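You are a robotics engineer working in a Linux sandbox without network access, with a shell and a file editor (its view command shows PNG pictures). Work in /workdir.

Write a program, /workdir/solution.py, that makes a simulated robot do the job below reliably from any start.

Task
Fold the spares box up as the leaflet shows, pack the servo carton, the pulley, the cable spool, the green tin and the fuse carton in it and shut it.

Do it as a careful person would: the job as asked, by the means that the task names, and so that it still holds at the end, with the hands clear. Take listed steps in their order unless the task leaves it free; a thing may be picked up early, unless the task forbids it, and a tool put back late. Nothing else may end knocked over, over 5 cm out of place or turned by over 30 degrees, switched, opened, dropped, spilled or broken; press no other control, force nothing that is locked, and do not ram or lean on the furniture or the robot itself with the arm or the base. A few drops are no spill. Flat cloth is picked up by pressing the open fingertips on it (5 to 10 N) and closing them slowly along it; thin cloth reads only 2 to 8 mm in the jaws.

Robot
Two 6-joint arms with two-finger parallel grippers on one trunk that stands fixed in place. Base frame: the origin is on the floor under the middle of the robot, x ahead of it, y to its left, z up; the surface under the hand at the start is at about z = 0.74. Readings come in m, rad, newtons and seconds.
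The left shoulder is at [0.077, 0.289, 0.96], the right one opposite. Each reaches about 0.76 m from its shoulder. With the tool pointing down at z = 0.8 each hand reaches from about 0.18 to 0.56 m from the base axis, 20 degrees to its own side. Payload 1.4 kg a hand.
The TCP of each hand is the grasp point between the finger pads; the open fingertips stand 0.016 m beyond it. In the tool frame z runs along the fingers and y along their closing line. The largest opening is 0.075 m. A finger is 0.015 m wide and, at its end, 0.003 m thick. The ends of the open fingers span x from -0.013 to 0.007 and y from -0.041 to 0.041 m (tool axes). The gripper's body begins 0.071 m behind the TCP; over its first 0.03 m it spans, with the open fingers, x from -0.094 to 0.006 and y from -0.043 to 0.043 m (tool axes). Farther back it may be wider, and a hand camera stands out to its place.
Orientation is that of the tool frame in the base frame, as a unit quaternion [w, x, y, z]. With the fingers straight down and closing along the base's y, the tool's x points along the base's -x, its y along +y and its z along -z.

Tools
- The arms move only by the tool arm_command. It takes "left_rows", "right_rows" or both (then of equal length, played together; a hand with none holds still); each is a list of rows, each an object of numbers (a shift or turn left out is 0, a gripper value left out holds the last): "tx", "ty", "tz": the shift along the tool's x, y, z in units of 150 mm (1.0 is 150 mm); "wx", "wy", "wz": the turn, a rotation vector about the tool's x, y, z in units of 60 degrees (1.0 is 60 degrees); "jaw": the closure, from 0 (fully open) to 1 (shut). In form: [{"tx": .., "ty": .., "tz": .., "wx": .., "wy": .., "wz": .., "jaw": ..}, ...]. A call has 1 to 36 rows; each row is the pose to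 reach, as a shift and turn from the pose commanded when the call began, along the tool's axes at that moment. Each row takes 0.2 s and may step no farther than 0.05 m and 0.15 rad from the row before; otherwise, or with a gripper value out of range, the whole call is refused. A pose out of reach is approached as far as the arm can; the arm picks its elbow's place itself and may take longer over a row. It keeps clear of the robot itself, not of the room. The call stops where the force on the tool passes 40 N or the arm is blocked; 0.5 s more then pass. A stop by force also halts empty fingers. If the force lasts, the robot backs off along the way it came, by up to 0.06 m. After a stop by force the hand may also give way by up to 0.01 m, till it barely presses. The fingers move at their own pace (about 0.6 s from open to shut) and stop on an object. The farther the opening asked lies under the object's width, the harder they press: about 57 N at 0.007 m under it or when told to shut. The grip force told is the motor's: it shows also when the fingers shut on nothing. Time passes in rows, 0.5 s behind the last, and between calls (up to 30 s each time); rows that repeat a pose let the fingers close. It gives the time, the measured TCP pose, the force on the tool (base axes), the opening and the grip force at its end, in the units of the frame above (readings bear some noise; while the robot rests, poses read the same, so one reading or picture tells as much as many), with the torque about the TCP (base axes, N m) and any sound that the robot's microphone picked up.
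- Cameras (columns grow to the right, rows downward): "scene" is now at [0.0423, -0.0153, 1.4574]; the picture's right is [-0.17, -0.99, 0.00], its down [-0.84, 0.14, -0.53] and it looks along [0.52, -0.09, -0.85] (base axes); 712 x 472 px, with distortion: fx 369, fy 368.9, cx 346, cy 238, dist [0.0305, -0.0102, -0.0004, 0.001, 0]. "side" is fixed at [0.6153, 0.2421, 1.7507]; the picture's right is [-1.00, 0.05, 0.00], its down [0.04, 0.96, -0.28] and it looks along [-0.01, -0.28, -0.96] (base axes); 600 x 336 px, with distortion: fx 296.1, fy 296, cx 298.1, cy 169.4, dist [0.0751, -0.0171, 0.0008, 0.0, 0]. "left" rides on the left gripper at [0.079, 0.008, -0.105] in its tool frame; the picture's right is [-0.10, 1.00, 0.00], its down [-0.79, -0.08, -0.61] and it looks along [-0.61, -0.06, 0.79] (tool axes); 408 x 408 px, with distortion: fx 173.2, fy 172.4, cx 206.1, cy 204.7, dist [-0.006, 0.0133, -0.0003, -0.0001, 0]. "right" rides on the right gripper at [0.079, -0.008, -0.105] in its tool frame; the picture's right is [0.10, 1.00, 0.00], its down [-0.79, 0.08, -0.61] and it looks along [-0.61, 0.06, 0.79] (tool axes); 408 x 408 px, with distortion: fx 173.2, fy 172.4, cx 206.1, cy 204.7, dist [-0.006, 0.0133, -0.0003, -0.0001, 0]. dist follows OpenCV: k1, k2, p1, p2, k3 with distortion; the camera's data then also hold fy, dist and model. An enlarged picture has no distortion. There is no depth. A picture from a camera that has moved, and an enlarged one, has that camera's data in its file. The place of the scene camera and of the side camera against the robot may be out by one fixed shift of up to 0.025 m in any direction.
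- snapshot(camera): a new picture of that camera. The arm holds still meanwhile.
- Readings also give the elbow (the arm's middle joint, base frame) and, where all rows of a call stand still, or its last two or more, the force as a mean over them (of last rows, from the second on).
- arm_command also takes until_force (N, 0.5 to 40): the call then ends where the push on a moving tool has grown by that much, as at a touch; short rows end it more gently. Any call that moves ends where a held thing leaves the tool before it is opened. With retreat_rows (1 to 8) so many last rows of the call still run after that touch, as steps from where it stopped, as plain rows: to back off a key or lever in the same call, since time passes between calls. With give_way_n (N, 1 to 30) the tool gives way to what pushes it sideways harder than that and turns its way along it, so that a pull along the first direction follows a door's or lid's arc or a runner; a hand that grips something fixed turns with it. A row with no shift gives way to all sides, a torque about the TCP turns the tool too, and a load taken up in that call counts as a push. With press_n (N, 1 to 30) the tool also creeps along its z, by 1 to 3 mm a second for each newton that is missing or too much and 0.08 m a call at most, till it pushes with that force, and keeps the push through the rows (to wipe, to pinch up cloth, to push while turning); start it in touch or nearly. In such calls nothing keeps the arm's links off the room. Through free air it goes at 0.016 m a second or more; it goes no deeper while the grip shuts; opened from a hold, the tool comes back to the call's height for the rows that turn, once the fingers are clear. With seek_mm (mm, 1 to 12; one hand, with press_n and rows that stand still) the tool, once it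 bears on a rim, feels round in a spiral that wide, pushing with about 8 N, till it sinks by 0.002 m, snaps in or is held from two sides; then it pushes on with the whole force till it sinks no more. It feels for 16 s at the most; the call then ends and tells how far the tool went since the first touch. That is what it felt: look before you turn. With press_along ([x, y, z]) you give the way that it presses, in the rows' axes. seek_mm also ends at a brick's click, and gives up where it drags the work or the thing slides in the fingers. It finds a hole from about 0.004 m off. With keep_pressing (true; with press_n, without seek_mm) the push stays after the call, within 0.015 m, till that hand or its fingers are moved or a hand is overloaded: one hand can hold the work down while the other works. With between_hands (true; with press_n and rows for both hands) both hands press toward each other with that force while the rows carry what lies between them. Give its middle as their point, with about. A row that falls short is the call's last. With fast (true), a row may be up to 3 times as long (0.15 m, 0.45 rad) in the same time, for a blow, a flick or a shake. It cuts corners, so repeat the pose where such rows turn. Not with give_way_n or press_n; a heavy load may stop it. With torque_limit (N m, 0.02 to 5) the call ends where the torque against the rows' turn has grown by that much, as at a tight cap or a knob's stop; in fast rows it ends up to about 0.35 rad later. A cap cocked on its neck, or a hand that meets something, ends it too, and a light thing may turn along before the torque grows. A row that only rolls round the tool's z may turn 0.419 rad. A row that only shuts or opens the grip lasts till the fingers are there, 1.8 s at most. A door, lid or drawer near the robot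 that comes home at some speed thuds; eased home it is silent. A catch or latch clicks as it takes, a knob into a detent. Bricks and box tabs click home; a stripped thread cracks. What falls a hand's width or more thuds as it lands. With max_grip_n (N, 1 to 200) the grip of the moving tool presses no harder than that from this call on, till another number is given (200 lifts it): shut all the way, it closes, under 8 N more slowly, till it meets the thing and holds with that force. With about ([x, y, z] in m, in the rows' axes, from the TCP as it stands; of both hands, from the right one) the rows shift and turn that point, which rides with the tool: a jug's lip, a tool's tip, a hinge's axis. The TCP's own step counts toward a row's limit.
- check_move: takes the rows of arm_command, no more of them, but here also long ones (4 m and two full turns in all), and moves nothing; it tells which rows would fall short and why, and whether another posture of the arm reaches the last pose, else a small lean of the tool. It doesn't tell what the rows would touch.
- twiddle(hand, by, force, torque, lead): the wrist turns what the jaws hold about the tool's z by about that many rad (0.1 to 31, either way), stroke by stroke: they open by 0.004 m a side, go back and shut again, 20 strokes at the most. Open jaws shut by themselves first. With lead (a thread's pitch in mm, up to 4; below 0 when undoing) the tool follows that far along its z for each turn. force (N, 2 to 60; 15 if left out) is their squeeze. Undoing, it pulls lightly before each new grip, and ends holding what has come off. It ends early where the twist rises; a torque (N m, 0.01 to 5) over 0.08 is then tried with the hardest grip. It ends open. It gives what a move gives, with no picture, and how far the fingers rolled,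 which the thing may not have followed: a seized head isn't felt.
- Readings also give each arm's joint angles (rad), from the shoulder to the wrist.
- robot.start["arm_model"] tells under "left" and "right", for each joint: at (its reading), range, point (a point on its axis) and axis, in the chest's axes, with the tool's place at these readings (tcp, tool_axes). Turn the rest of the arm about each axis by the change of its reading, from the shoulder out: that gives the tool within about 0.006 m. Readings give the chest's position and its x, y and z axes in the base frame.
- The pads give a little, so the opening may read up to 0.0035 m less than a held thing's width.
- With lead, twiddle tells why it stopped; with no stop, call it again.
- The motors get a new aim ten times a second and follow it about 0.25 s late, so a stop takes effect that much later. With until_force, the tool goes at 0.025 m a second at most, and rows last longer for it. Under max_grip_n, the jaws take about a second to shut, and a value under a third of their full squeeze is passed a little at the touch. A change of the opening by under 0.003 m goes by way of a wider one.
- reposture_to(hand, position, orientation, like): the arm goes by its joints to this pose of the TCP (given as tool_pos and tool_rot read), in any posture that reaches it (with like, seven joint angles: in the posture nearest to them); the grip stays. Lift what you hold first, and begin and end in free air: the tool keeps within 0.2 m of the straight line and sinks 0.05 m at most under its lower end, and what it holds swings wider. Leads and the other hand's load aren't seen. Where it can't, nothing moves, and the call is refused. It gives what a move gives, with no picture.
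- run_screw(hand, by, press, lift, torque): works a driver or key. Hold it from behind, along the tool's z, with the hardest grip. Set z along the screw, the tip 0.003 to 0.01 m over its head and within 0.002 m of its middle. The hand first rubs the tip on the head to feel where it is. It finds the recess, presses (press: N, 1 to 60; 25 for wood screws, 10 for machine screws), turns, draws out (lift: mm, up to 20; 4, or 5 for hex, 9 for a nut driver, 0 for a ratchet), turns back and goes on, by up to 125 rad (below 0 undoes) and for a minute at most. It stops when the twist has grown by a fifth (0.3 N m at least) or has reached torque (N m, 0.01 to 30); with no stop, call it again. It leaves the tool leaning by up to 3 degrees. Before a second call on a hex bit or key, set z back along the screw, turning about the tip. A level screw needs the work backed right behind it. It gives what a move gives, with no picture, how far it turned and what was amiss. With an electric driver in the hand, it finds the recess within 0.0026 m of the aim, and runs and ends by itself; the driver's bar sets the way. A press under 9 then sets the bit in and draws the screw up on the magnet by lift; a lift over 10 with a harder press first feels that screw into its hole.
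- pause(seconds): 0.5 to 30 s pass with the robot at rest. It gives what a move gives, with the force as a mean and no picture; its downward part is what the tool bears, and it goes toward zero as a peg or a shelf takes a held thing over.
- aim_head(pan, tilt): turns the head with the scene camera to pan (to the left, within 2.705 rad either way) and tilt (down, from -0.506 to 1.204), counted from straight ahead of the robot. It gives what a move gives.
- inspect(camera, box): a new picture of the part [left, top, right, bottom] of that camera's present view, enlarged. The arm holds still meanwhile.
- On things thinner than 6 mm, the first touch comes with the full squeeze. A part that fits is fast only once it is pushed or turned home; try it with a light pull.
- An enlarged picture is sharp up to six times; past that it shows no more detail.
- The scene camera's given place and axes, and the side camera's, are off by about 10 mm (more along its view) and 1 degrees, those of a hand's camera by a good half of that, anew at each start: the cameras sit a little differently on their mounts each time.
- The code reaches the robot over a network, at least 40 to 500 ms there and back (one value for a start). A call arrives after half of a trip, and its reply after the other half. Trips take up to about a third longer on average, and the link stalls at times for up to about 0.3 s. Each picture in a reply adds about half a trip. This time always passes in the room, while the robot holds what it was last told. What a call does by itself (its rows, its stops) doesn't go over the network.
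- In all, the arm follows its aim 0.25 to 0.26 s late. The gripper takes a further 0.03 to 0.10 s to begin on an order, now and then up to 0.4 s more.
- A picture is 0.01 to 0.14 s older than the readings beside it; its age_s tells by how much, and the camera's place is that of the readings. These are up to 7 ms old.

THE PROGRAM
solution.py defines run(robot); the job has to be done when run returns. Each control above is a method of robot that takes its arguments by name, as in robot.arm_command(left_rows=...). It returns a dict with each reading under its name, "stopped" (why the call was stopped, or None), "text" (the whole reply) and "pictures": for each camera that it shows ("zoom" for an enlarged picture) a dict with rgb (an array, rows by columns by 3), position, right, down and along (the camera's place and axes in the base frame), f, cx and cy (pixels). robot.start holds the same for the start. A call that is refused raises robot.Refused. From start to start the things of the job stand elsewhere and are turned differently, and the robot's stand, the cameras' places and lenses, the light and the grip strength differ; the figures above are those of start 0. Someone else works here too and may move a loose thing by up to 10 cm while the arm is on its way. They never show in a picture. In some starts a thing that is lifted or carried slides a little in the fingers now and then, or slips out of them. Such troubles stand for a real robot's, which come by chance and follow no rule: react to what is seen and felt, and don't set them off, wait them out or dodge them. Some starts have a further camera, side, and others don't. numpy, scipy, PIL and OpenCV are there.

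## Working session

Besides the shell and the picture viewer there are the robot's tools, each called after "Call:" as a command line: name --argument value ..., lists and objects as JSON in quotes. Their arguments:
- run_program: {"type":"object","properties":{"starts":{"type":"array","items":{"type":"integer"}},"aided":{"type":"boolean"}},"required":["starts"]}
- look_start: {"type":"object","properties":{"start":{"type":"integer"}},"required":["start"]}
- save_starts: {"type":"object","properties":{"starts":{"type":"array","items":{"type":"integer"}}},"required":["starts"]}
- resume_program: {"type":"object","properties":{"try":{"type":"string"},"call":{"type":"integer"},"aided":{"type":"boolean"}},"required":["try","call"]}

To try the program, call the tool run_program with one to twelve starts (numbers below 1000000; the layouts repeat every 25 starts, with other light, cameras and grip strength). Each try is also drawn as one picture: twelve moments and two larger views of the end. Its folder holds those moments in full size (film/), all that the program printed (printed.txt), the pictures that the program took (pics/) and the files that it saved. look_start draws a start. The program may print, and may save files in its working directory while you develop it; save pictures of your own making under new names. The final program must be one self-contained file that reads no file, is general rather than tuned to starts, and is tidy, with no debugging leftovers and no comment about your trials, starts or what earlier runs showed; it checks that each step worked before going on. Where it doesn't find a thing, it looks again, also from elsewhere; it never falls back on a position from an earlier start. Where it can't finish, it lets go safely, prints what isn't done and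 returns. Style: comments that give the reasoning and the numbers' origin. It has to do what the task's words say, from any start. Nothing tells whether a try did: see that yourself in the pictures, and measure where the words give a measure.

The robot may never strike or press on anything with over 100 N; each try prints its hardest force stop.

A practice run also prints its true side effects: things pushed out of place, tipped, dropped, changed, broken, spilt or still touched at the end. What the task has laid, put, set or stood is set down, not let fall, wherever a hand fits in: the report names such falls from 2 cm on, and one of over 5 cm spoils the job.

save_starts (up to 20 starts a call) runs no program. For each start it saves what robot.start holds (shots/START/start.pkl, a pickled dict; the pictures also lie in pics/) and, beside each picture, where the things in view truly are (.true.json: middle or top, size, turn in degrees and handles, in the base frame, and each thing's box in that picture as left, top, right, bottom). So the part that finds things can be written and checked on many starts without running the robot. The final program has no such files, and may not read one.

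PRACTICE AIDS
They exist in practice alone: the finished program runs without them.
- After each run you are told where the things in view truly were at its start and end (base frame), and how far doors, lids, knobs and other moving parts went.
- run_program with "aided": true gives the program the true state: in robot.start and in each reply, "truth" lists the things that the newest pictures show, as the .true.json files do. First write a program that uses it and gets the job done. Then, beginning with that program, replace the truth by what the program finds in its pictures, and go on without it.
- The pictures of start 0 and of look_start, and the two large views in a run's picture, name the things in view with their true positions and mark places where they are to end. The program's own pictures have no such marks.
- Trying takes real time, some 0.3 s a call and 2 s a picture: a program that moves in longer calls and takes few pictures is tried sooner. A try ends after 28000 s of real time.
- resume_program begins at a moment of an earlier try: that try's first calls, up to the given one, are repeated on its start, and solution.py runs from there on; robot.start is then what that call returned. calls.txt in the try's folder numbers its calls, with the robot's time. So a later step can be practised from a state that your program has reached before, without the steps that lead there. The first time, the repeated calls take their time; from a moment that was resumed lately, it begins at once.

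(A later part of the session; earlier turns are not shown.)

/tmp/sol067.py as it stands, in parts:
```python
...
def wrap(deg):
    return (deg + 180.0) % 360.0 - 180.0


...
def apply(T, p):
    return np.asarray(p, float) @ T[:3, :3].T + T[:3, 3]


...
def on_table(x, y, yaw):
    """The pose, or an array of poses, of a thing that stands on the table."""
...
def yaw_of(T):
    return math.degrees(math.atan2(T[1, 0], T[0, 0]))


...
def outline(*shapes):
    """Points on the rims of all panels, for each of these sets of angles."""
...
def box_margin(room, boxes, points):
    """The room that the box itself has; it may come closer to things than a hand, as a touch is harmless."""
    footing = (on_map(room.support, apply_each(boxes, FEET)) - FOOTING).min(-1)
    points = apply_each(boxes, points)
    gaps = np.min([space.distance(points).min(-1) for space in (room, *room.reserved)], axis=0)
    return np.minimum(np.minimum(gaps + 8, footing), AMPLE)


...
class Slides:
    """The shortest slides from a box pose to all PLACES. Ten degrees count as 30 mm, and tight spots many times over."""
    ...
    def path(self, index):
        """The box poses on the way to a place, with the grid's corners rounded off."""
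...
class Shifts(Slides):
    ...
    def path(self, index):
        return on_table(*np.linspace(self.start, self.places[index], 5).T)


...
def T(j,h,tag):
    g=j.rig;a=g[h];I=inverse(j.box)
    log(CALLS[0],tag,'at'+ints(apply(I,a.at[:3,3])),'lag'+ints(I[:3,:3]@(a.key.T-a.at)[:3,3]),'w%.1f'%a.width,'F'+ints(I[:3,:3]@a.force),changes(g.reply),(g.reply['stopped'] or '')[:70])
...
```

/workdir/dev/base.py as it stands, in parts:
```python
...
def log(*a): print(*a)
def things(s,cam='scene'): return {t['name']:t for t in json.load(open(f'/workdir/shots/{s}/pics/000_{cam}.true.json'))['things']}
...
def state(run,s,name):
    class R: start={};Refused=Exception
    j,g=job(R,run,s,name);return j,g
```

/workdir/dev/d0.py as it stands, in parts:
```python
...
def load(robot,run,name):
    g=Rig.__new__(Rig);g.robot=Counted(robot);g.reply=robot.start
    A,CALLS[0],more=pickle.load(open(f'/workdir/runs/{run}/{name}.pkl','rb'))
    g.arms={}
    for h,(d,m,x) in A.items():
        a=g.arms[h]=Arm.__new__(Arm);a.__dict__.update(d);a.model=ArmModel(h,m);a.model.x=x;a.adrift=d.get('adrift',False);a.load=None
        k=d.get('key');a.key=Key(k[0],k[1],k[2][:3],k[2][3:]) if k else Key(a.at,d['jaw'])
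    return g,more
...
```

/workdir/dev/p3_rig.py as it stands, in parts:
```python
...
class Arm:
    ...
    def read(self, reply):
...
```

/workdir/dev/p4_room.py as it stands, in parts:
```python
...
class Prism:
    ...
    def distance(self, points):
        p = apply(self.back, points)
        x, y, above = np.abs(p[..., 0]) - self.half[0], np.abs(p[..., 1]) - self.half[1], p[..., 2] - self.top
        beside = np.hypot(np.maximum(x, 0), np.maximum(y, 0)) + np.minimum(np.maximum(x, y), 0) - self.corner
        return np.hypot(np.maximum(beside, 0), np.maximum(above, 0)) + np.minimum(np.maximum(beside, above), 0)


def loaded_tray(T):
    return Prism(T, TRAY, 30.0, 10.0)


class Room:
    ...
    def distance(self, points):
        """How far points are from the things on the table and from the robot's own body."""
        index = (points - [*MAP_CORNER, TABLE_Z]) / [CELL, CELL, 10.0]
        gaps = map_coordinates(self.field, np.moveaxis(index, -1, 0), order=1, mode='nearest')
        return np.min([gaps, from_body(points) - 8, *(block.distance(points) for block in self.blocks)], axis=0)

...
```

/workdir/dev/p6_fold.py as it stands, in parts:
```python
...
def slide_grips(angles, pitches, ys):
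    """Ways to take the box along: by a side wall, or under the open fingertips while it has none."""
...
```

```bash
cd /workdir/dev; cat p5_plan.py
```

```text
# ---------------------------------------------------------------- room to move
# The hand as balls (x, y, z, radius) in the tool's frame, measured on pictures of it. A finger is a
# wedge, 68 mm long and 98 mm wide at its root; y counts from its pad.

FINGER_BALLS = np.array([[-10, 6, -38, 14], [-5, 14, -70, 14], [-32, 12, -62, 17], [-58, 14, -72, 16], [-84, 14, -76, 16]], float)
BODY_BALLS = np.array([[-16, 24, -92, 24], [-16, -24, -92, 24], [-76, 24, -92, 24], [-76, -24, -92, 24], [-46, 0, -132, 32],
                       [-46, 0, -182, 36], [15, 0, -135, 9], [50, 0, -135, 9], [85, 0, -132, 20]], float)
HAND_BALLS = np.concatenate([FINGER_BALLS, FINGER_BALLS * [1, -1, 1, 1], BODY_BALLS])
OPENS = np.repeat([0.5, -0.5, 0.0], [5, 5, 9])
RADII = np.r_[HAND_BALLS[:, 3], 36, 36, [46] * 5]
# The shut fingers' two outer faces over their first 40 mm.
NOSE = np.array([[5 - part * (10 + 0.85 * d), s * (3 + 0.3 * d), -d] for d in np.arange(0, 41, 2.0)
                 for part in (0, 0.33, 0.67, 1) for s in (1, -1)])
# Room (mm) that is all a move could wish for, and the least that it may have.
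AMPLE, TIGHT = 25.0, 6.0


def hand_balls(T, jaw):
    return apply_each(T, HAND_BALLS[:, :3] + np.asarray(jaw)[..., None, None] * OPENS[:, None] * EY)


def arm_balls(hand, q, jaw):
    """The middles of the balls of hand, wrist motor and forearm; RADII go with them."""
    T, p, a = chain(hand, q)
    motor = p[..., 4:5, :] + SIDE[hand] * a[..., 4:5, :] * [[45], [78]]
    forearm = p[..., 3:4, :] + (p[..., 2:3, :] - p[..., 3:4, :]) * np.linspace(0, 1, 5)[:, None]
    return np.concatenate([hand_balls(T, jaw), motor, forearm], -2)


def between(a, b):
    """The least gap between each arm in a and any arm in b (arrays of arm_balls)."""
    b = b.reshape(-1, len(RADII), 3)
    gaps = cdist(a.reshape(-1, 3), b.reshape(-1, 3)) - np.tile(RADII, len(b))
    return (gaps.min(1).reshape(a.shape[:-1]) - RADII).min(-1)


class Sweep:
    """The space that a hand takes up at these tool poses."""

    def __init__(self, poses, jaw):
        self.middles = cKDTree(hand_balls(np.array(poses), jaw).reshape(-1, 3))

    def distance(self, points):
        return self.middles.query(points, distance_upper_bound=60)[0] - 32


def other(hand):
    return 'right' if hand == 'left' else 'left'


def parked(hand):
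    """Beside the work, out of the scene camera's view of it and of the other hand's way."""
    return pose([250, 280, 960] if hand == 'left' else [230, -480, 970], axes(-UP, [-1, 0, 0]))


PARKED = {hand: arm_balls(hand, joints_for(hand, parked(hand)), 75) for hand in SIDE}


def box_points(angles, without=(), also=()):
    """A search tree of points on the panels that stand off the table, at these angles and any further sets."""
    found = [np.zeros((1, 3)) - 1000]
    for poses, (k, name) in itertools.product(map(panel_poses, (angles, *also)), enumerate(PANELS)):
        if name not in without:
            rim = RIM[RIM_OWNER == k][::5]
            points = apply(poses[name], np.concatenate([rim.mean(0) + (rim - rim.mean(0)) * s for s in (1, 0.7, 0.35)]))
            found.append(points[points[:, 2] > 8])
    return cKDTree(np.concatenate(found))


class Way:
    """One way to do a move: its keys in the box frame, a cost for being unusual, and the caller's details."""

    def __init__(self, keys, cost=0.0, hands=tuple(SIDE), **details):
        self.keys, self.cost, self.hands = keys, cost, hands
        self.__dict__.update(details)


class Ways:
    """The ways to do one move that keep the hand clear of the box's own walls, cheapest first."""

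    def __init__(self, ways, walls, during=slice(None)):
        """For a helping hand, 'during' tells at which of the working hand's keys it is there."""
        self.during = during
        ways = sorted(ways, key=lambda way: way.cost)
        T = np.array([[key.T for key in way.keys] for way in ways]).reshape(len(ways), -1 if ways else 1, 4, 4)
        jaw = np.array([[key.jaw for key in way.keys] for way in ways], float).reshape(T.shape[:2])
        balls = hand_balls(T, jaw)
        clear = (np.minimum(walls.query(balls, distance_upper_bound=60)[0], balls[..., 2]) + 8 - HAND_BALLS[:, 3]).min((1, 2))
        keep = np.nonzero(clear >= TIGHT)[0]
        self.ways, self.T, self.jaw = [ways[i] for i in keep], T[keep], jaw[keep]
        self.load = np.array([[key.load for key in way.keys] for way in self.ways])
        self.cost = np.array([way.cost for way in self.ways])
        self.clear = {hand: np.minimum(clear[keep], [AMPLE * (hand in way.hands) for way in self.ways]) for hand in SIDE}

    def margins(self, model, room, boxes):
        """The least room of each way at each box pose, or without a room only what the joints leave.

        0.01 rad of joint range counts as 1.5 mm. A hand may bear down only where there is table.
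        """
        margin = np.tile(self.clear[model.hand], (len(boxes), 1))
        # Most ways are out of reach at most places, so each key is tried only where the ones before it passed.
        for k in range(self.T.shape[1]):
            b, w = np.nonzero(margin >= TIGHT)
            margin[b, w] = np.minimum(margin[b, w], 150 * model.slack(model.joints_for(boxes[b] @ self.T[w, k - 1])))
        b, w = np.nonzero(margin >= TIGHT)
        if len(b):
            T = boxes[b, None] @ self.T[w]
            q = model.joints_for(T)
            sent = self.sent(model, q, boxes[b], w)
            # The controller takes an arm for blocked if it stays about 0.12 m or 0.4 rad from its aim.
            aim = model.foot(model.x) @ chain(model.hand, sent + model.x[:6])[0]
            turn = np.arccos(np.clip(((aim * T)[..., :3, :3].sum((-1, -2)) - 1) / 2, -1, 1))
            strain = np.maximum(np.linalg.norm((aim - T)[..., :3, 3], axis=-1), 310 * turn)
            left = [150 * slack(sent) + TIGHT, 1.5 * (112 - strain) + TIGHT]
            if room is not None:
                balls = arm_balls(model.hand, q, self.jaw[w])
                left += [room.margin(balls), between(balls, PARKED[other(model.hand)]) - 12,
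                         (from_body(arm_balls(model.hand, sent, self.jaw[w])) - RADII).min(-1) + TIGHT,
                         np.where(self.load[w, :, 2] < -7, on_map(room.support, T[..., :3, 3]) + 15, AMPLE)]
            margin[b, w] = np.minimum(margin[b, w], np.min(left, axis=(0, 2)))
        return margin

    def sent(self, model, q, boxes, which):
        """The postures that are sent for these ways. They lie well beyond the true ones, and the controller checks them."""
        turn = np.swapaxes(boxes[..., :3, :3], -1, -2)
        return q - model.x[:6] + Arm.spring(model.hand, q, self.load[which, :, :3] @ turn, self.load[which, :, 3:] @ turn)

    def scores(self, model, room, boxes):
        """The best score at each box pose: a way's least room less its cost.

        The ways are taken in batches, cheapest first, and only where they could still do better.
        """
        best = np.full(len(boxes), -np.inf)
        for first in range(0, len(self.ways), 24):
            some = self.only(np.argsort(self.cost, kind='stable')[first:first + 24])
            open_ = np.nonzero(best < min((some.clear[model.hand] - some.cost).max(), 21) - 1)[0]
            for part in np.array_split(open_, 1 + len(open_) * some.jaw.size // 20000):
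                margins = some.margins(model, room, boxes[part])
                best[part] = np.maximum(best[part], np.where(margins >= TIGHT, margins - some.cost, -np.inf).max(1))
        return best

    def only(self, which):
        some = copy.copy(self)
        some.ways, some.clear = [self.ways[i] for i in which], {hand: clear[which] for hand, clear in self.clear.items()}
        some.T, some.jaw, some.load, some.cost = self.T[which], self.jaw[which], self.load[which], self.cost[which]
        return some

    def balls(self, model, box, which):
        """The arm's balls as they truly are, and as the controller takes them to be."""
        q = model.joints_for(box @ self.T[which])
        return [arm_balls(model.hand, joints, self.jaw[which]) for joints in (q, self.sent(model, q, box, which))]


class Choice:
    def __init__(self, score, hand, way, helps=()):
        self.score, self.hand, self.way, self.helps = score, hand, way, helps


def choose(rig, room, box, ways, helps=()):
    """The best hand and way at this box pose, with a way for each thing that the other hand has to do meanwhile.

    The score is the least room less the costs. Returns None if nothing leaves TIGHT.
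    """
    best = None
    for hand, arm in rig.arms.items():
        margin, model, offers = ways.margins(arm.model, room, box[None])[0], rig[other(hand)].model, []
        order = [i for i in np.argsort(ways.cost - margin, kind='stable') if margin[i] >= TIGHT]
        for task in helps if order else ():
            left = task.margins(model, room, box[None])[0]
            free = np.nonzero(left >= TIGHT)[0]
            free = free[np.argsort((task.cost - left)[free], kind='stable')]
            # The cheapest ways are much alike, so some of the rest go with them.
            free = np.r_[free[:90], free[90::1 + len(free) // 90]]
            if not len(free):
                order = []
                break
            offers.append((task.only(free), left[free], task.balls(model, box, free)))
        for i in order[:12]:
            score, picked = margin[i] - ways.cost[i], []
            if best and score <= best.score:
                break
            for task, left, balls in offers:
                # The controller itself keeps the arms about 8 mm further apart than the balls do.
                true, sent = (own[task.during] for own in ways.balls(arm.model, box, i))
                apart = np.minimum(between(balls[0], true).min(-1) - 4, between(balls[1][:, -1], sent) - 8)
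                both = np.minimum(np.minimum(left, margin[i]), apart)
                scores = np.where(both >= TIGHT, both - ways.cost[i] - task.cost, -np.inf)
                score, picked = min(score, scores.max()), picked + [task.ways[scores.argmax()]]
            if score > (best.score if best else -np.inf):
                best = Choice(score, hand, ways.ways[i], picked)
    return best


def route(rig, room, hand, goal, jaw, walls=None):
    """Tool poses that take a hand to a goal through free air, straight in its joints or by one detour.

    walls(points) gives the distance to the box. A thing is carried low, so that it has not far to fall if it slips.
    """
    arm, partner, load = rig[hand], rig[other(hand)], rig[hand].load
    a, b = arm.model.joints_for(arm.key.T), arm.model.joints_for(goal)
    standing = arm_balls(partner.hand, partner.model.joints_for(partner.at), partner.width)

    def margin(q):
        balls, tips = arm_balls(hand, q, jaw), apply_each(chain(hand, q)[0], np.zeros((1, 3)) if load is None else load)
        room_left = np.minimum(np.minimum(room.margin(balls), between(balls, standing) - 8), 150 * arm.model.slack(q) + 10)
        tip_room = np.minimum(tips[..., 2] - TABLE_Z, room.distance(tips))
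        if walls is not None:
            room_left = np.minimum(room_left, (walls(balls) + 8 - RADII).min(-1))
            tip_room = np.minimum(tip_room, walls(tips))
        return np.minimum(room_left, tip_room.min(-1) - jaw / 4 - 5 if load is None else 2 * tip_room.min(-1))

    # Near its ends a route need have no more room than the ends themselves.
    s = np.linspace(0, 1, 13)[1:, None]
    ends = margin(np.array([a, b]))
    wanted = np.minimum(AMPLE, np.minimum(ends[0] - 2 + 3 * np.arange(24), ends[1] - 2 + 3 * np.arange(24)[::-1]))
    rng, best = np.random.default_rng(0), None
    for count, width in ((1, 0.0), (60, 0.12), (150, 0.3), (400, 0.55)):
        part = rng.uniform(0.1, 0.9, (count, 1)) if width else np.array([[0.5]])
        via = a + part * (b - a) + rng.normal(size=(count, 6)) * width * [1, 1, 1, 1, 1, 2]
        q = np.concatenate([a + s * (via - a)[:, None], via[:, None] + s * (b - via)[:, None]], 1)
        lack = np.maximum(wanted - margin(q), 0).max(1)
        length = np.linalg.norm(via - a, axis=1) + np.linalg.norm(b - via, axis=1)
        i = np.argmin(lack + length)
        if best is None or lack[i] < best[0]:
            best = lack[i], q[i]
        if best[0] < 1:
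            break
    if best[0] > AMPLE - TIGHT:
        raise Failed(f'the {hand} hand has no clear way to {np.round(goal[:3, 3])}')
    steps = int(np.clip(np.abs(np.diff(best[1], axis=0)).max(1).sum() / 0.26, 1, 12))
    return list(arm.model.foot(arm.model.x) @ chain(hand, best[1][np.linspace(-1, 23, 2 * steps + 1)[1:].round().astype(int)])[0])


def travel(rig, room, hand, key, walls=None):
    arm = rig[hand]
    arm.trim = np.zeros(6)
    jaw = arm.key.jaw if key.jaw is None else key.jaw
    for attempt in range(2):
        if attempt and arm.load is not None:
            break
        if attempt:
            rig.jump(hand, arm.at)
        if not rig.move(hand, *[Key(T, jaw) for T in route(rig, room, hand, key.T, max(jaw, arm.width), walls)],
                        step=40.0, turn=7.5, hold=1):
            if arm.adrift:
                rig.jump(hand, key.T)
            return
    raise Failed(f'the {hand} hand met something on its way')


# ---------------------------------------------------------------- where to put the box
# No one place on the table suits all folds, so the box is slid about between them. These are the places
# (x, y, yaw) that are considered; every second one along each axis is tried for working at.

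PLACES = np.stack(np.meshgrid(np.arange(200.0, 561, 20), np.arange(-340.0, 261, 20), np.arange(-180.0, 180, 10), indexing='ij'), -1)
# Points of the box that have to stay over the table, and by how much.
FEET, FOOTING = np.array([[0.0, 0, 0], [-90, 110, 0], [90, 110, 0], [0, 240, 0]]), np.array([40.0, -15, -15, 0])


def outline(*shapes):
    """Points on the rims of all panels, for each of these sets of angles."""
    found = []
    for angles in shapes:
        poses = panel_poses(angles)
        found += [apply(poses[name], np.concatenate([mid_plane(PANELS[name][3]), RIM[RIM_OWNER == k][::45]])) for k, name in enumerate(PANELS)]
    found = np.concatenate(found)
    return found[np.unique(np.round(found / 12), axis=0, return_index=True)[1]]


def box_margin(room, boxes, points):
    """The room that the box itself has; it may come closer to things than a hand, as a touch is harmless."""
    footing = (on_map(room.support, apply_each(boxes, FEET)) - FOOTING).min(-1)
    points = apply_each(boxes, points)
    gaps = np.min([space.distance(points).min(-1) for space in (room, *room.reserved)], axis=0)
    return np.minimum(np.minimum(gaps + 8, footing), AMPLE)


class Step:
    """A move as it is planned: its ways, those of the helping hand, and the box's shapes on the way."""

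    def __init__(self, ways, *shapes, helps=()):
        self.ways, self.helps, self.points = ways, helps, outline(*shapes)

    def shuffled(self, failures):
        """Upsets the order of the ways after a failure, so that the same one isn't tried over and over."""
        rng = np.random.default_rng(failures)
        for ways in (self.ways, *self.helps):
            ways.cost = ways.cost + rng.uniform(0, 3 * failures, len(ways.cost))
        return self

    def choose(self, rig, room, box):
        margin = box_margin(room, box, self.points)
        choice = choose(rig, room, box, self.ways, self.helps) if margin > 0 else None
        if choice:
            choice.score -= (AMPLE - margin) / 3
        return choice

    def hopes(self, rig, room, boxes):
        """What the score can be at best at each box pose, from the joints' ranges alone."""
        margin, hopes = box_margin(room, boxes, self.points), np.full(len(boxes), -np.inf)
        fits = margin > 0
        for hand in SIDE if fits.any() else ():
            scores = self.ways.scores(rig[hand].model, None, boxes[fits])
            for task in self.helps:
                scores = np.minimum(scores, task.scores(rig[other(hand)].model, None, boxes[fits]))
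            hopes[fits] = np.maximum(hopes[fits], scores)
        return hopes - (AMPLE - margin) / 3


class Slides:
    """The shortest slides from a box pose to all PLACES. Ten degrees count as 30 mm, and tight spots many times over."""

    def __init__(self, rig, room, box, angles, grips):
        self.start, self.places = np.array([*box[:2, 3], yaw_of(box)]), PLACES.reshape(-1, 3)
        margin = box_margin(room, on_table(*self.places.T), outline(angles))
        free = margin > -10
        reach = np.max([grips.scores(arm.model, room, on_table(*self.places[free].T)) for arm in rig.arms.values()], axis=0)
        margin[free] = np.clip(reach + 4, -30, margin[free])
        off = self.places - self.start
        first = np.argmin(np.linalg.norm(np.c_[off[:, :2], 3 * wrap(off[:, 2])], axis=1) - margin / 2)
        weight = np.where(margin >= min(3, margin[first]), 1 + np.exp((18 - margin) / 4), np.inf)
        index, edges = np.arange(len(margin)).reshape(PLACES.shape[:3]), []
        padded = np.pad(index, ((1, 1), (1, 1), (0, 0)), mode='edge')
        for i, j, k in itertools.product((-1, 0, 1), repeat=3):
            a, b = index.ravel(), np.roll(padded, (i, j, k), (0, 1, 2))[1:-1, 1:-1].ravel()
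            a, b = a[a != b], b[a != b]
            step = self.places[a] - self.places[b]
            edges.append(np.c_[a, b, np.linalg.norm(np.c_[step[:, :2], 3 * wrap(step[:, 2])], axis=1) * (weight[a] + weight[b]) / 2])
        edges = np.concatenate(edges)
        a, b, cost = np.unique(edges[np.isfinite(edges[:, 2])], axis=0).T
        graph = coo_matrix((cost, (a.astype(int), b.astype(int))), shape=(len(margin),) * 2)
        self.cost, self.before = dijkstra(graph.tocsr(), indices=first, return_predecessors=True)

    def stops(self):
        index = np.arange(len(self.cost)).reshape(PLACES.shape[:3])[::2, ::2, ::2].ravel()
        return index[np.isfinite(self.cost[index])]

    def poses(self, index):
        return on_table(*self.places[index].T)

    def path(self, index):
        """The box poses on the way to a place, with the grid's corners rounded off."""
        chain_ = [index]
        while self.before[chain_[-1]] >= 0:
            chain_.append(self.before[chain_[-1]])
        path = np.vstack([self.start, self.places[chain_[::-1]]])
        path[:, 2] = np.degrees(np.unwrap(np.radians(path[:, 2])))
        for _ in range(2):
            path[1:-1] = (path[:-2] + 2 * path[1:-1] + path[2:]) / 4
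        return on_table(*path.T)


class Shifts(Slides):
    """Straight slides without a turn, which is all that fingertips pressed on the flat blank can do."""

    def __init__(self, rig, room, box, angles, grips):
        self.start = np.array([*box[:2, 3], yaw_of(box)])
        self.places = self.start + [(x, y, 0) for x in range(-160, 161, 20) for y in range(-160, 161, 20)]
        points, self.cost = outline(angles), np.linalg.norm(self.places - self.start, axis=1)
        for i in range(len(self.cost)):
            margin = box_margin(room, self.path(i), points)
            reach = max(grips.margins(arm.model, room, self.path(i)).min(0).max() for arm in rig.arms.values())
            if margin.min() < min(3, margin[0] - 2) or reach < TIGHT:
                self.cost[i] = np.inf

    def stops(self):
        return np.nonzero(np.isfinite(self.cost))[0]

    def path(self, index):
        return on_table(*np.linspace(self.start, self.places[index], 5).T)


def worth(score):
    """What a step's score adds to a place: nothing if it can't be done, and no more beyond an easy 20."""
    return np.where(np.isfinite(score), np.clip(score + 4, 1, 24), 0)


def best_place(rig, room, slides, steps, later, toll):
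    """The path to the place that suits these steps best, and the later ones if it can, and their scores there.

    toll is what each mm of sliding takes off a place's worth.
    """
    stops, weights = slides.stops(), np.r_[[1.0] * len(steps), [0.3] * len(later)]
    scores = np.array([step.hopes(rig, room, slides.poses(stops)) for step in steps + later])
    toll, exact = toll * 300 * np.log1p(slides.cost[stops] / 300), np.zeros(scores.shape, bool)
    # The best-looking place is worked out exactly, step by step, till it stays the best.
    while len(stops):
        first = worth(scores[:len(steps)]).max(0)
        value = np.where(first > 0, 2 * first + weights @ worth(scores) - toll, -np.inf)
        i = value.argmax()
        if np.isinf(value[i]):
            break
        todo = np.nonzero(~exact[:, i] & np.isfinite(scores[:, i]))[0]
        if not len(todo):
            log('place', ints(slides.places[stops[i]]), ints(scores[:, i]), 'evals', exact.sum(), 'cost', round(slides.cost[stops[i]]))
            return slides.path(stops[i]), scores[:len(steps), i]
        choice = (steps + later)[todo[0]].choose(rig, room, slides.poses(stops[i]))
        scores[todo[0], i], exact[todo[0], i] = choice.score if choice else -np.inf, True
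    return None, np.array([-np.inf])
```

```bash
cd /workdir/runs/071_start39; ls pics | grep png | sed -n 20,60p | tr '\n' ' '; cat /workdir/dev/mm.py; grep -n "def job" -A22 /workdir/dev/e3.py /workdir/dev/d0.py | cut -c1-220
```

```text
033_zoom.png 034_scene.png 036_right.png 037_zoom.png 040_right.png 042_zoom.png 044_right.png 047_right.png 050_right.png 052_right.png 053_scene.png 056_scene.png 059_right.png 066_right.png 074_right.png 084_right.png 092_right.png 095_right.png 104_right.png 107_right.png 114_right.png 121_right.png 130_right.png 137_right.png 144_right.png 150_right.png 157_right.png 163_right.png 170_right.png 177_right.png 183_right.png 190_right.png 196_right.png 203_right.png 210_scene.png 212_right.png 213_right.png 215_right.png 222_right.png 231_right.png 236_right.png # mm.py run cols width n1 n2 ... (picture numbers or a-b) -> dev/a.png
import sys,glob,os
from PIL import Image,ImageDraw
d=sorted(glob.glob('/workdir/runs/*'))[-1] if sys.argv[1]=='last' else glob.glob(f'/workdir/runs/{sys.argv[1]}*')[0]
cols,w=int(sys.argv[2]),int(sys.argv[3]);F=sorted(glob.glob(d+'/pics/*.png'),key=lambda f:int(os.path.basename(f).split('_')[0]))
sel=[]
for a in sys.argv[4:]:
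    if a[0]=='-': sel+=F[int(a):];continue
    lo,hi=(a.split('-')+[a])[:2] if '-' in a else (a,a)
    sel+=[f for f in F if int(lo)<=int(os.path.basename(f).split('_')[0])<=int(hi)]
if os.path.exists('/workdir/dev/a.png'): os.remove('/workdir/dev/a.png')
ims=[Image.open(f).convert('RGB') for f in sel];h=max(int(i.size[1]*w/i.size[0]) for i in ims)
M=Image.new('RGB',(cols*w,h*((len(ims)+cols-1)//cols)))
for k,(f,i) in enumerate(zip(sel,ims)):
    i=i.resize((w,int(i.size[1]*w/i.size[0])),Image.LANCZOS);ImageDraw.Draw(i).text((3,3),os.path.basename(f)[:-4],fill=(255,255,0));M.paste(i,(k%cols*w,k//cols*h))
M.save('/workdir/dev/a.png');print(len(sel))
/workdir/dev/e3.py:25:def job(robot,run,start,name):
/workdir/dev/e3.py-26-    g,m=load(robot,f'{run:03d}_start{start}',name);j=Job(g);j.__dict__.update(m['job']);j.room=load_room(m['room']);g.clicks=m['clicks'];j.more=m;return j,g
/workdir/dev/e3.py-27-def resync(j):
/workdir/dev/e3.py-28-    """after a replay: take the arms as they are"""
/workdir/dev/e3.py-29-    g=j.rig;g.take(g.robot.start)
/workdir/dev/e3.py-30-    for h,a in g.arms.items():
/workdir/dev/e3.py-31-        a.sent=a.told;a.key=Key(a.at,a.width);a.trim=np.zeros(6);g.jump(h,pose(UP*max(0,830-a.at[2,3]))@a.at)
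/workdir/dev/e3.py-32-    j.park();j.relocate();log('resync',{k:round(v) for k,v in j.angles.items()})
/workdir/dev/e3.py-33-def guarded(f):
/workdir/dev/e3.py-34-    def run(robot):
/workdir/dev/e3.py-35-        try: f(robot)
/workdir/dev/e3.py-36-        except Exception as e:
/workdir/dev/e3.py-37-            import traceback;log('CRASH',''.join(l for l in traceback.format_exc().splitlines(True) if '~' not in l and '^' not in l)[-700:])
/workdir/dev/e3.py-38-    return run
/workdir/dev/e3.py-39-def where(j,name):
/workdir/dev/e3.py-40-    t=truth_of(j.rig.reply)
/workdir/dev/e3.py-41-    if name not in t or 'spares box' not in t: return '?'
/workdir/dev/e3.py-42-    p=apply(inverse(true_box(j.rig.reply)),np.array(t[name]['centre'])*1000);return name+ints([*p,wrap(t[name]['yaw']-t['spares box']['yaw']),t[name].get('tilt',0)])
```

```bash
cd /workdir/dev; cat > /tmp/t.py <<'E'
exec(open('/workdir/dev/base.py').read())
for s in (39,34):
    j,g=state(71,s,'right_side')
    print(s,'tray',j.tray[:2,3],yaw_of(j.tray))
j,g=state(71,39,'right_side')
sl=Slides(g,j.room,j.box,j.angles,slide_grips(j.angles,(0,-30,30),(0,)))
i=np.argmin(np.abs(sl.places-[440,-220,40]).sum(1));P=sl.path(i)
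true=loaded_tray(on_table(473,233,-137));pts=outline(j.angles)
for B in P: print(B[:2,3],round(yaw_of(B)),round(float(box_margin(j.room,B,pts))),round(true.distance(apply(B,pts)).min()))
E
python3 /tmp/t.py; python3 mm.py 071_start39 3 400 84 92 95 104 107 114
```

```text
39 tray [470. 245.] 45.0
34 tray [450. 245.] 75.0
[ 353.8 -108.2] -125 15 56
[ 363.9 -104.3] -125 24 47
[ 373.4 -108. ] -119 25 42
[ 378.8 -120. ] -110 25 48
[ 380.  -133.8] -100 25 47
[ 380.  -146.2] -90 25 45
[ 380.  -161.2] -80 25 49
[ 380. -180.] -70 25 35
[ 380. -200.] -60 25 18
[ 380.  -218.8] -50 25 16
[ 380.  -232.5] -40 19 1
[ 380.  -238.8] -30 25 8
[ 380. -240.] -20 25 17
[ 380. -240.] -10 25 17
[ 381.2 -240. ] 0 25 9
[ 387.5 -240. ] 10 25 29
[ 401.2 -238.8] 20 25 37
[ 420.  -232.5] 30 25 52
[ 440. -220.] 40 25 67
6
```

View /workdir/dev/a.png

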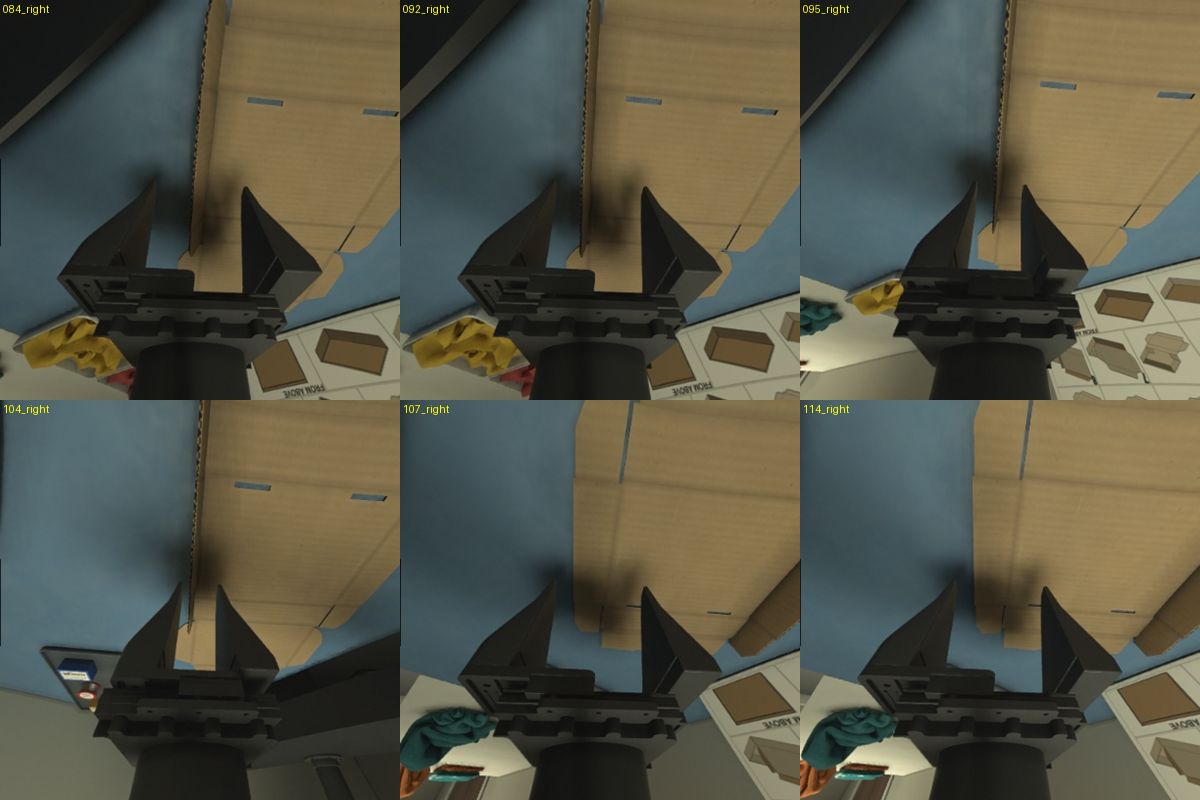

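```bash
cd /workdir/dev; cat > /tmp/t.py <<'E'
exec(open('/workdir/dev/base.py').read())
j,g=state(71,34,'right_side')
sl=Slides(g,j.room,j.box,j.angles,slide_grips(j.angles,(0,-30,30),(0,)))
i=np.argmin(np.abs(sl.places-[480,-220,-20]).sum(1));P=sl.path(i)
true=loaded_tray(on_table(445,230,73));pts=outline(j.angles)
print([(round(float(box_margin(j.room,B,pts))),round(true.distance(apply(B,pts)).min())) for B in P])
for r in (70,71):
  for d in sorted(glob.glob(f'/workdir/runs/0{r}_start*')):
    s=int(d.split('start')[1])
    try: j,g=state(r,s,'right_side')
    except Exception as e: print(s,e);continue
    t=things(s%25);T=t['spares tray'];B=t['spares box'];Tt=on_table(T['centre'][0]*1000,T['centre'][1]*1000,T['yaw'])
    b=on_table(B['centre'][0]*1000,B['centre'][1]*1000,B['yaw'])
    print(s,Tt[:2,3],'err',(j.tray-Tt)[:2,3],round(wrap(2*(yaw_of(j.tray)-T['yaw']))/2),'gap',round(loaded_tray(Tt).distance(apply(b,outline({}))).min()),[l.strip() for l in open(d+'/log.txt') if l.startswith('   tray')][:1])
E
python3 /tmp/t.py; grep -n "def rim_grips" -B1 -A45 p6_things.py
```

```text
[(25, 96), (25, 101), (24, 114), (25, 121), (25, 121), (25, 112), (25, 98), (25, 67), (25, 27), (25, 17), (20, -7), (25, 6)]
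140-
141:def rim_grips(shift, prisms):
142-    """Ways to draw the tray along by its rim, in its own frame. A pull through its middle doesn't turn it.
143-
144-    Where the rim is far away, the hand has to lean outwards; the inner tip then comes down only as
145-    the fingers close, so it starts further in.
146-    """
147-    for turn, part in itertools.product(range(0, 360, 90), np.linspace(-1, 1, 9)):
148-        side, (length, depth) = rot(UP, turn), TRAY[::-1 if turn % 180 else 1]
149-        point = np.array([part * (length / 2 - 30), 2.5 - depth / 2, 0])
150-        lever = abs(cross(unit(shift), side @ point)[2])
151-        for flip, pitch, tilt in itertools.product((0, 180), (0, -15, 15, -28, 28), (0, 14, 27)) if lever < 130 else ():
152-            R = rot(EX, tilt) @ rot(UP, flip) @ rot(EY, pitch) @ axes(-UP, EX)
153-            G = pose([0, 0, 0], side) @ pose(point + [0, tilt / 7, TRAY_FLOOR + 1 + 5 * abs(sin(pitch))], R)
154-            room = finger_room(G, 30, prisms)
155-            if room > 3:
156-                keys = [Key(pose(shift * s) @ G, 30, -2 * UP) for s in (0, 0.5, 1)]
157-                yield Way([keys[0].raised(45), *keys, keys[2].raised(45)], 0.1 * abs(pitch) + 0.3 * tilt + lever / 12 + max(0, 10 - room))
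158-
159-
160-def pulls(rig, room, tray, things):
161-    """Shifts of the tray that bring all these things (name -> pose) within reach, the best first."""
162-    shifts = np.array([np.zeros(3)] + [mm * rot(UP, a) @ EX for mm in range(30, 241, 30) for a in range(0, 360, 15)])
163-    moves = np.array([pose(shift) for shift in shifts])
164-    ease = np.full(len(shifts), 20.0)
165-    for name, T in things.items():
166-        ways, rides = Ways(grasps(name), box_points({})), loaded_tray(tray).distance(T[:3, 3]) < 0
167-        places = moves @ T if rides else np.broadcast_to(T, moves.shape)
168-        ease = np.minimum(ease, np.max([ways.scores(arm.model, room.having([]), places) for arm in rig.arms.values()], axis=0))
169-    edges = apply_each(moves @ tray, at_height(loop(TRAY, False), 6))
170-    fits = (room.having([]).distance(edges).min(1) > 0) & (on_map(room.support, (moves @ tray)[:, :3, 3]) > 70)
171-    fits[0] = True
172-    # Moving the tray at all takes time and may go wrong, so it has to gain something.
173-    value = np.where(fits, ease - np.linalg.norm(shifts, axis=1) / 40 - 5 * shifts.any(1), -np.inf)
174-    return [shifts[i] for i in np.argsort(-value) if np.isfinite(value[i])]Traceback (most recent call last):
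  File "/tmp/t.py", line 12, in <module>
    t=things(s%25);T=t['spares tray'];B=t['spares box'];Tt=on_table(T['centre'][0]*1000,T['centre'][1]*1000,T['yaw'])
                     ~^^^^^^^^^^^^^^^
KeyError: 'spares tray'
```

```bash
cd /workdir/dev; cat > /tmp/t.py <<'E'
exec(open('/workdir/dev/base.py').read())
for r in (70,71):
  for d in sorted(glob.glob(f'/workdir/runs/0{r}_start*')):
    s=int(d.split('start')[1])
    try: j,g=state(r,s,'right_side')
    except Exception as e: print(s,e);continue
    t={}
    for f in glob.glob(f'/workdir/shots/{s%25}/pics/*.true.json'): t.update({x['name']:x for x in json.load(open(f))['things']})
    if 'spares tray' not in t: print(s,'?');continue
    T=t['spares tray'];B=t['spares box'];Tt=on_table(T['centre'][0]*1000,T['centre'][1]*1000,T['yaw'])
    b=on_table(B['centre'][0]*1000,B['centre'][1]*1000,B['yaw'])
    print(s,Tt[:2,3],'err',(j.tray-Tt)[:2,3],round(wrap(2*(yaw_of(j.tray)-T['yaw']))/2),'gap',round(loaded_tray(Tt).distance(apply(b,outline({}))).min()),[l.strip() for l in open(d+'/log.txt') if l.startswith('   tray')][:1])
E
python3 /tmp/t.py
```

```text
0 ?
12 [447. 216.] err [13. -6.] -1 gap 83 ['tray (455 210 33)']
13 ?
20 ?
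22 [440. 237.] err [-5. -2.] -1 gap 44 ['tray (430 235 108)']
3 ?
5 [550. 219.] err [ 20. -14.] -2 gap 43 ['tray (565 205 105)']
7 ?
9 [445. 230.] err [ 5. 10.] -1 gap 111 []
26 ?
27 ?
29 ?
31 ?
33 ?
34 [445. 230.] err [ 5. 15.] 2 gap 111 ['tray (445 245 73)']
35 ?
36 ?
39 [473. 233.] err [-3. 12.] 2 gap 71 ['tray (385 285 17)']
40 ?
41 [432. 503.] err [-2.  7.] -1 gap 48 ['tray (420 510 136)']
42 ?
```

```bash
cd /workdir/runs; for d in 071_*; do echo "$d"; grep -B1 -A1 'LEVEL' $d/log.txt | grep -v '!!' | sed 's/  */ /g' | cut -c1-150; done; grep -h "astray\|^miss\|^count" 071_*/log.txt | tr '\n' ';' | cut -c1-1500; grep -n "def tab" -A14 ../dev/d0.py | cut -c1-220
```

```text
071_start26
295 SQUEEZE 200 90.0,80.5,100.1 tab -70.3 1.1 w8.6 (-73 6) F(-0 2) g59 s 89 89 c 2 
302 LEVEL 90.5,78.9,100.1 tab -69.0 1.3 w0.0 (-70 51) F(-0 16) g45 s 89 89 c 2 
304 left 89.5,78.9,100.0 tab -68.9 1.4 w0.0 (-71 82) F(-1 -1) g45 s 89 89 c 2 
071_start27
373 SQUEEZE 0 89.6,81.2,99.3 tab -70.2 1.1 w12.7 (-75 7) F(0 4) g0 s 89 89 c 2 
383 LEVEL 89.4,81.8,97.2 tab -69.0 1.1 w0.0 (-71 50) F(0 16) g40 s 89 89 c 2 
385 left 89.4,81.8,97.2 tab -69.0 1.1 w0.0 (-72 81) F(-0 -0) g40 s 89 89 c 2 
071_start29
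311 SQUEEZE 0 89.4,84.3,94.7 tab -68.9 0.8 w12.5 (-73 7) F(2 4) g0 s 89 89 c 2 
319 LEVEL 89.4,83.9,95.2 tab -69.0 0.8 w0.1 (-71 49) F(-2 16) g44 s 89 89 c 2 
321 left 89.4,83.9,95.2 tab -69.0 0.8 w0.1 (-70 79) F(0 -0) g44 s 89 89 c 2 
071_start31
287 SQUEEZE 36 90.5,80.2,100.4 tab -70.3 1.1 w8.6 (-74 7) F(0 1) g38 s 89 89 c 2 
295 LEVEL 89.5,80.6,98.3 tab -68.9 1.2 w0.0 (-71 50) F(0 15) g46 s 89 89 c 2 
297 left 89.4,80.7,98.3 tab -69.0 1.2 w0.0 (-70 87) F(-0 -0) g45 s 89 89 c 2 
071_start33
260 SQUEEZE 20 90.1,81.2,99.3 tab -70.2 1.0 w8.7 (-78 7) F(-0 4) g19 s 89 89 c 2 
268 LEVEL 89.4,82.0,97.0 tab -68.9 1.0 w0.0 (-76 49) F(0 14) g39 s 89 89 c 2 
270 left 89.4,82.0,97.0 tab -68.9 1.0 w0.0 (-76 86) F(0 -1) g40 s 89 89 c 2 
071_start34
283 SQUEEZE 0 89.5,86.6,93.1 tab -69.5 0.5 w13.1 (-74 9) F(1 3) g0 s 89 89 c 2 
290 LEVEL 89.4,86.5,92.5 tab -68.9 0.5 w0.0 (-75 49) F(1 16) g40 s 89 89 c 2 
292 left 89.4,86.5,92.5 tab -68.9 0.5 w0.0 (-74 82) F(1 -1) g40 s 89 89 c 2 
071_start35
283 SQUEEZE 0 89.9,82.3,96.7 tab -68.9 0.9 w12.9 (-74 6) F(0 2) g0 s 89 89 c 2 
291 LEVEL 89.4,83.1,96.0 tab -69.0 0.9 w0.0 (-69 50) F(-0 13) g40 s 89 89 c 2 
293 left 89.4,83.1,96.0 tab -69.0 0.9 w0.0 (-70 88) F(-2 -0) g40 s 89 89 c 2 
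071_start36
295 SQUEEZE 36 89.9,80.1,100.4 tab -70.2 1.2 w8.9 (-73 7) F(-0 4) g37 s 89 89 c 2 
304 LEVEL 89.7,81.4,97.6 tab -69.0 1.1 w0.0 (-71 50) F(-1 16) g45 s 89 89 c 2 
306 left 89.4,81.5,97.5 tab -69.0 1.1 w0.0 (-73 81) F(-1 -0) g45 s 89 89 c 2 
071_start39
356 SQUEEZE 36 90.1,81.2,99.4 tab -70.3 1.0 w9.0 (-73 7) F(2 3) g33 s 89 89 c 2 
364 LEVEL 89.4,81.7,97.3 tab -69.0 1.1 w0.2 (-72 47) F(2 16) g39 s 89 89 c 2 
366 left 89.4,81.7,97.3 tab -69.0 1.1 w0.2 (-73 80) F(-0 1) g39 s 89 89 c 2 
071_start40
267 SQUEEZE 0 89.8,81.4,97.6 tab -69.0 1.1 w12.7 (-73 7) F(2 2) g0 s 89 89 c 2 
274 LEVEL 89.4,81.4,97.6 tab -69.0 1.1 w0.2 (-73 49) F(1 16) g44 s 89 89 c 2 
276 left 89.4,81.4,97.6 tab -69.0 1.1 w0.2 (-72 82) F(-0 0) g44 s 89 89 c 2 
071_start41
300 SQUEEZE 36 90.2,80.5,100.1 tab -70.3 1.1 w8.8 (-76 4) F(-0 1) g34 s 89 89 c 2 
308 LEVEL 89.5,79.4,99.6 tab -69.0 1.3 w0.2 (-75 48) F(-1 14) g40 s 89 89 c 2 
310 left 89.5,79.4,99.6 tab -69.0 1.3 w0.2 (-74 84) F(1 -0) g40 s 89 89 c 2 
071_start42
278 SQUEEZE 0 89.4,82.1,96.9 tab -68.9 1.0 w13.2 (-75 6) F(0 1) g0 s 89 89 c 2 
288 LEVEL 89.5,81.7,97.3 tab -69.0 1.1 w0.1 (-73 49) F(-0 16) g39 s 89 89 c 2 
290 left 89.4,81.7,97.3 tab -69.0 1.1 w0.1 (-75 84) F(-1 0) g39 s 89 89 c 2 
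count 260 ['servo carton'];count 230 [];miss [ 3.1  7.1 24.  31.5];count 260 ['servo carton'];count 230 [];miss [ 3.1  5.8 11.3 14.4];count 260 [];miss [3.  5.8 7.7 8.9];count 260 [];miss [3.4 5.4 7.  9.1];count 260 ['servo carton'];count 230 [];miss [ 3.   5.7  8.6 14.9];count 260 [];   !! astray 670 left (29 -37 32) (-1 6 -2);   !! astray 774 left (28 -24 20) (-3 4 0);miss [ 3.2  7.4 25.3 57.3];count 260 [];miss [ 3.8  6.9 14.3 19.8];count 260 [];miss [ 2.5  4.8  7.2 19.2];count 260 [];miss [ 3.   6.4 16.9 18.2];count 260 ['servo carton'];count 230 [];miss [ 2.5  4.9  9.1 14.4];count 260 [];miss [ 3.   5.7  9.  14.3];count 260 [];miss [ 3.1  5.5  9.2 10.2];
58:def tab(j,h,tag):
59-    t=truth_of(j.rig.reply)
60-    for k in('front wall','wall top','inner wall','left front ear','right front ear','left side','right side'):
61-        if k in t: EX_[k]=t[k]['now']
62-    f,w,i=[EX_.get(k,0) for k in('front wall','wall top','inner wall')]
63-    p=apply(panel_poses(dict(front=f,top=w,inner=i))['inner'],[60,-175,1.5]);a=j.rig[h];I=inverse(j.box)
64-    log(CALLS[0],tag,f'{f:.1f},{w:.1f},{i:.1f} tab {p[1]:.1f} {p[2]:.1f} w{a.width:.1f}',ints(apply(I,a.at[:3,3])[1:]),'F'+ints((I[:3,:3]@a.force)[1:]),'g%.0f'%j.rig.reply[h+'_grip_force'],
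65-        's',*[round(EX_.get(k,0)) for k in('left side','right side')],'c',j.rig.clicks,(j.rig.reply['stopped'] or '')[30:70])
66-
67-VAR=[]
68-def VARIANT():
69-    if not VAR:
70-        f='/workdir/dev/counter.txt'
71-        VAR.append(len(open(f).read()));open(f,'a').write('x');log('== VARIANT',VAR[0])
72-    return VAR[0]
```

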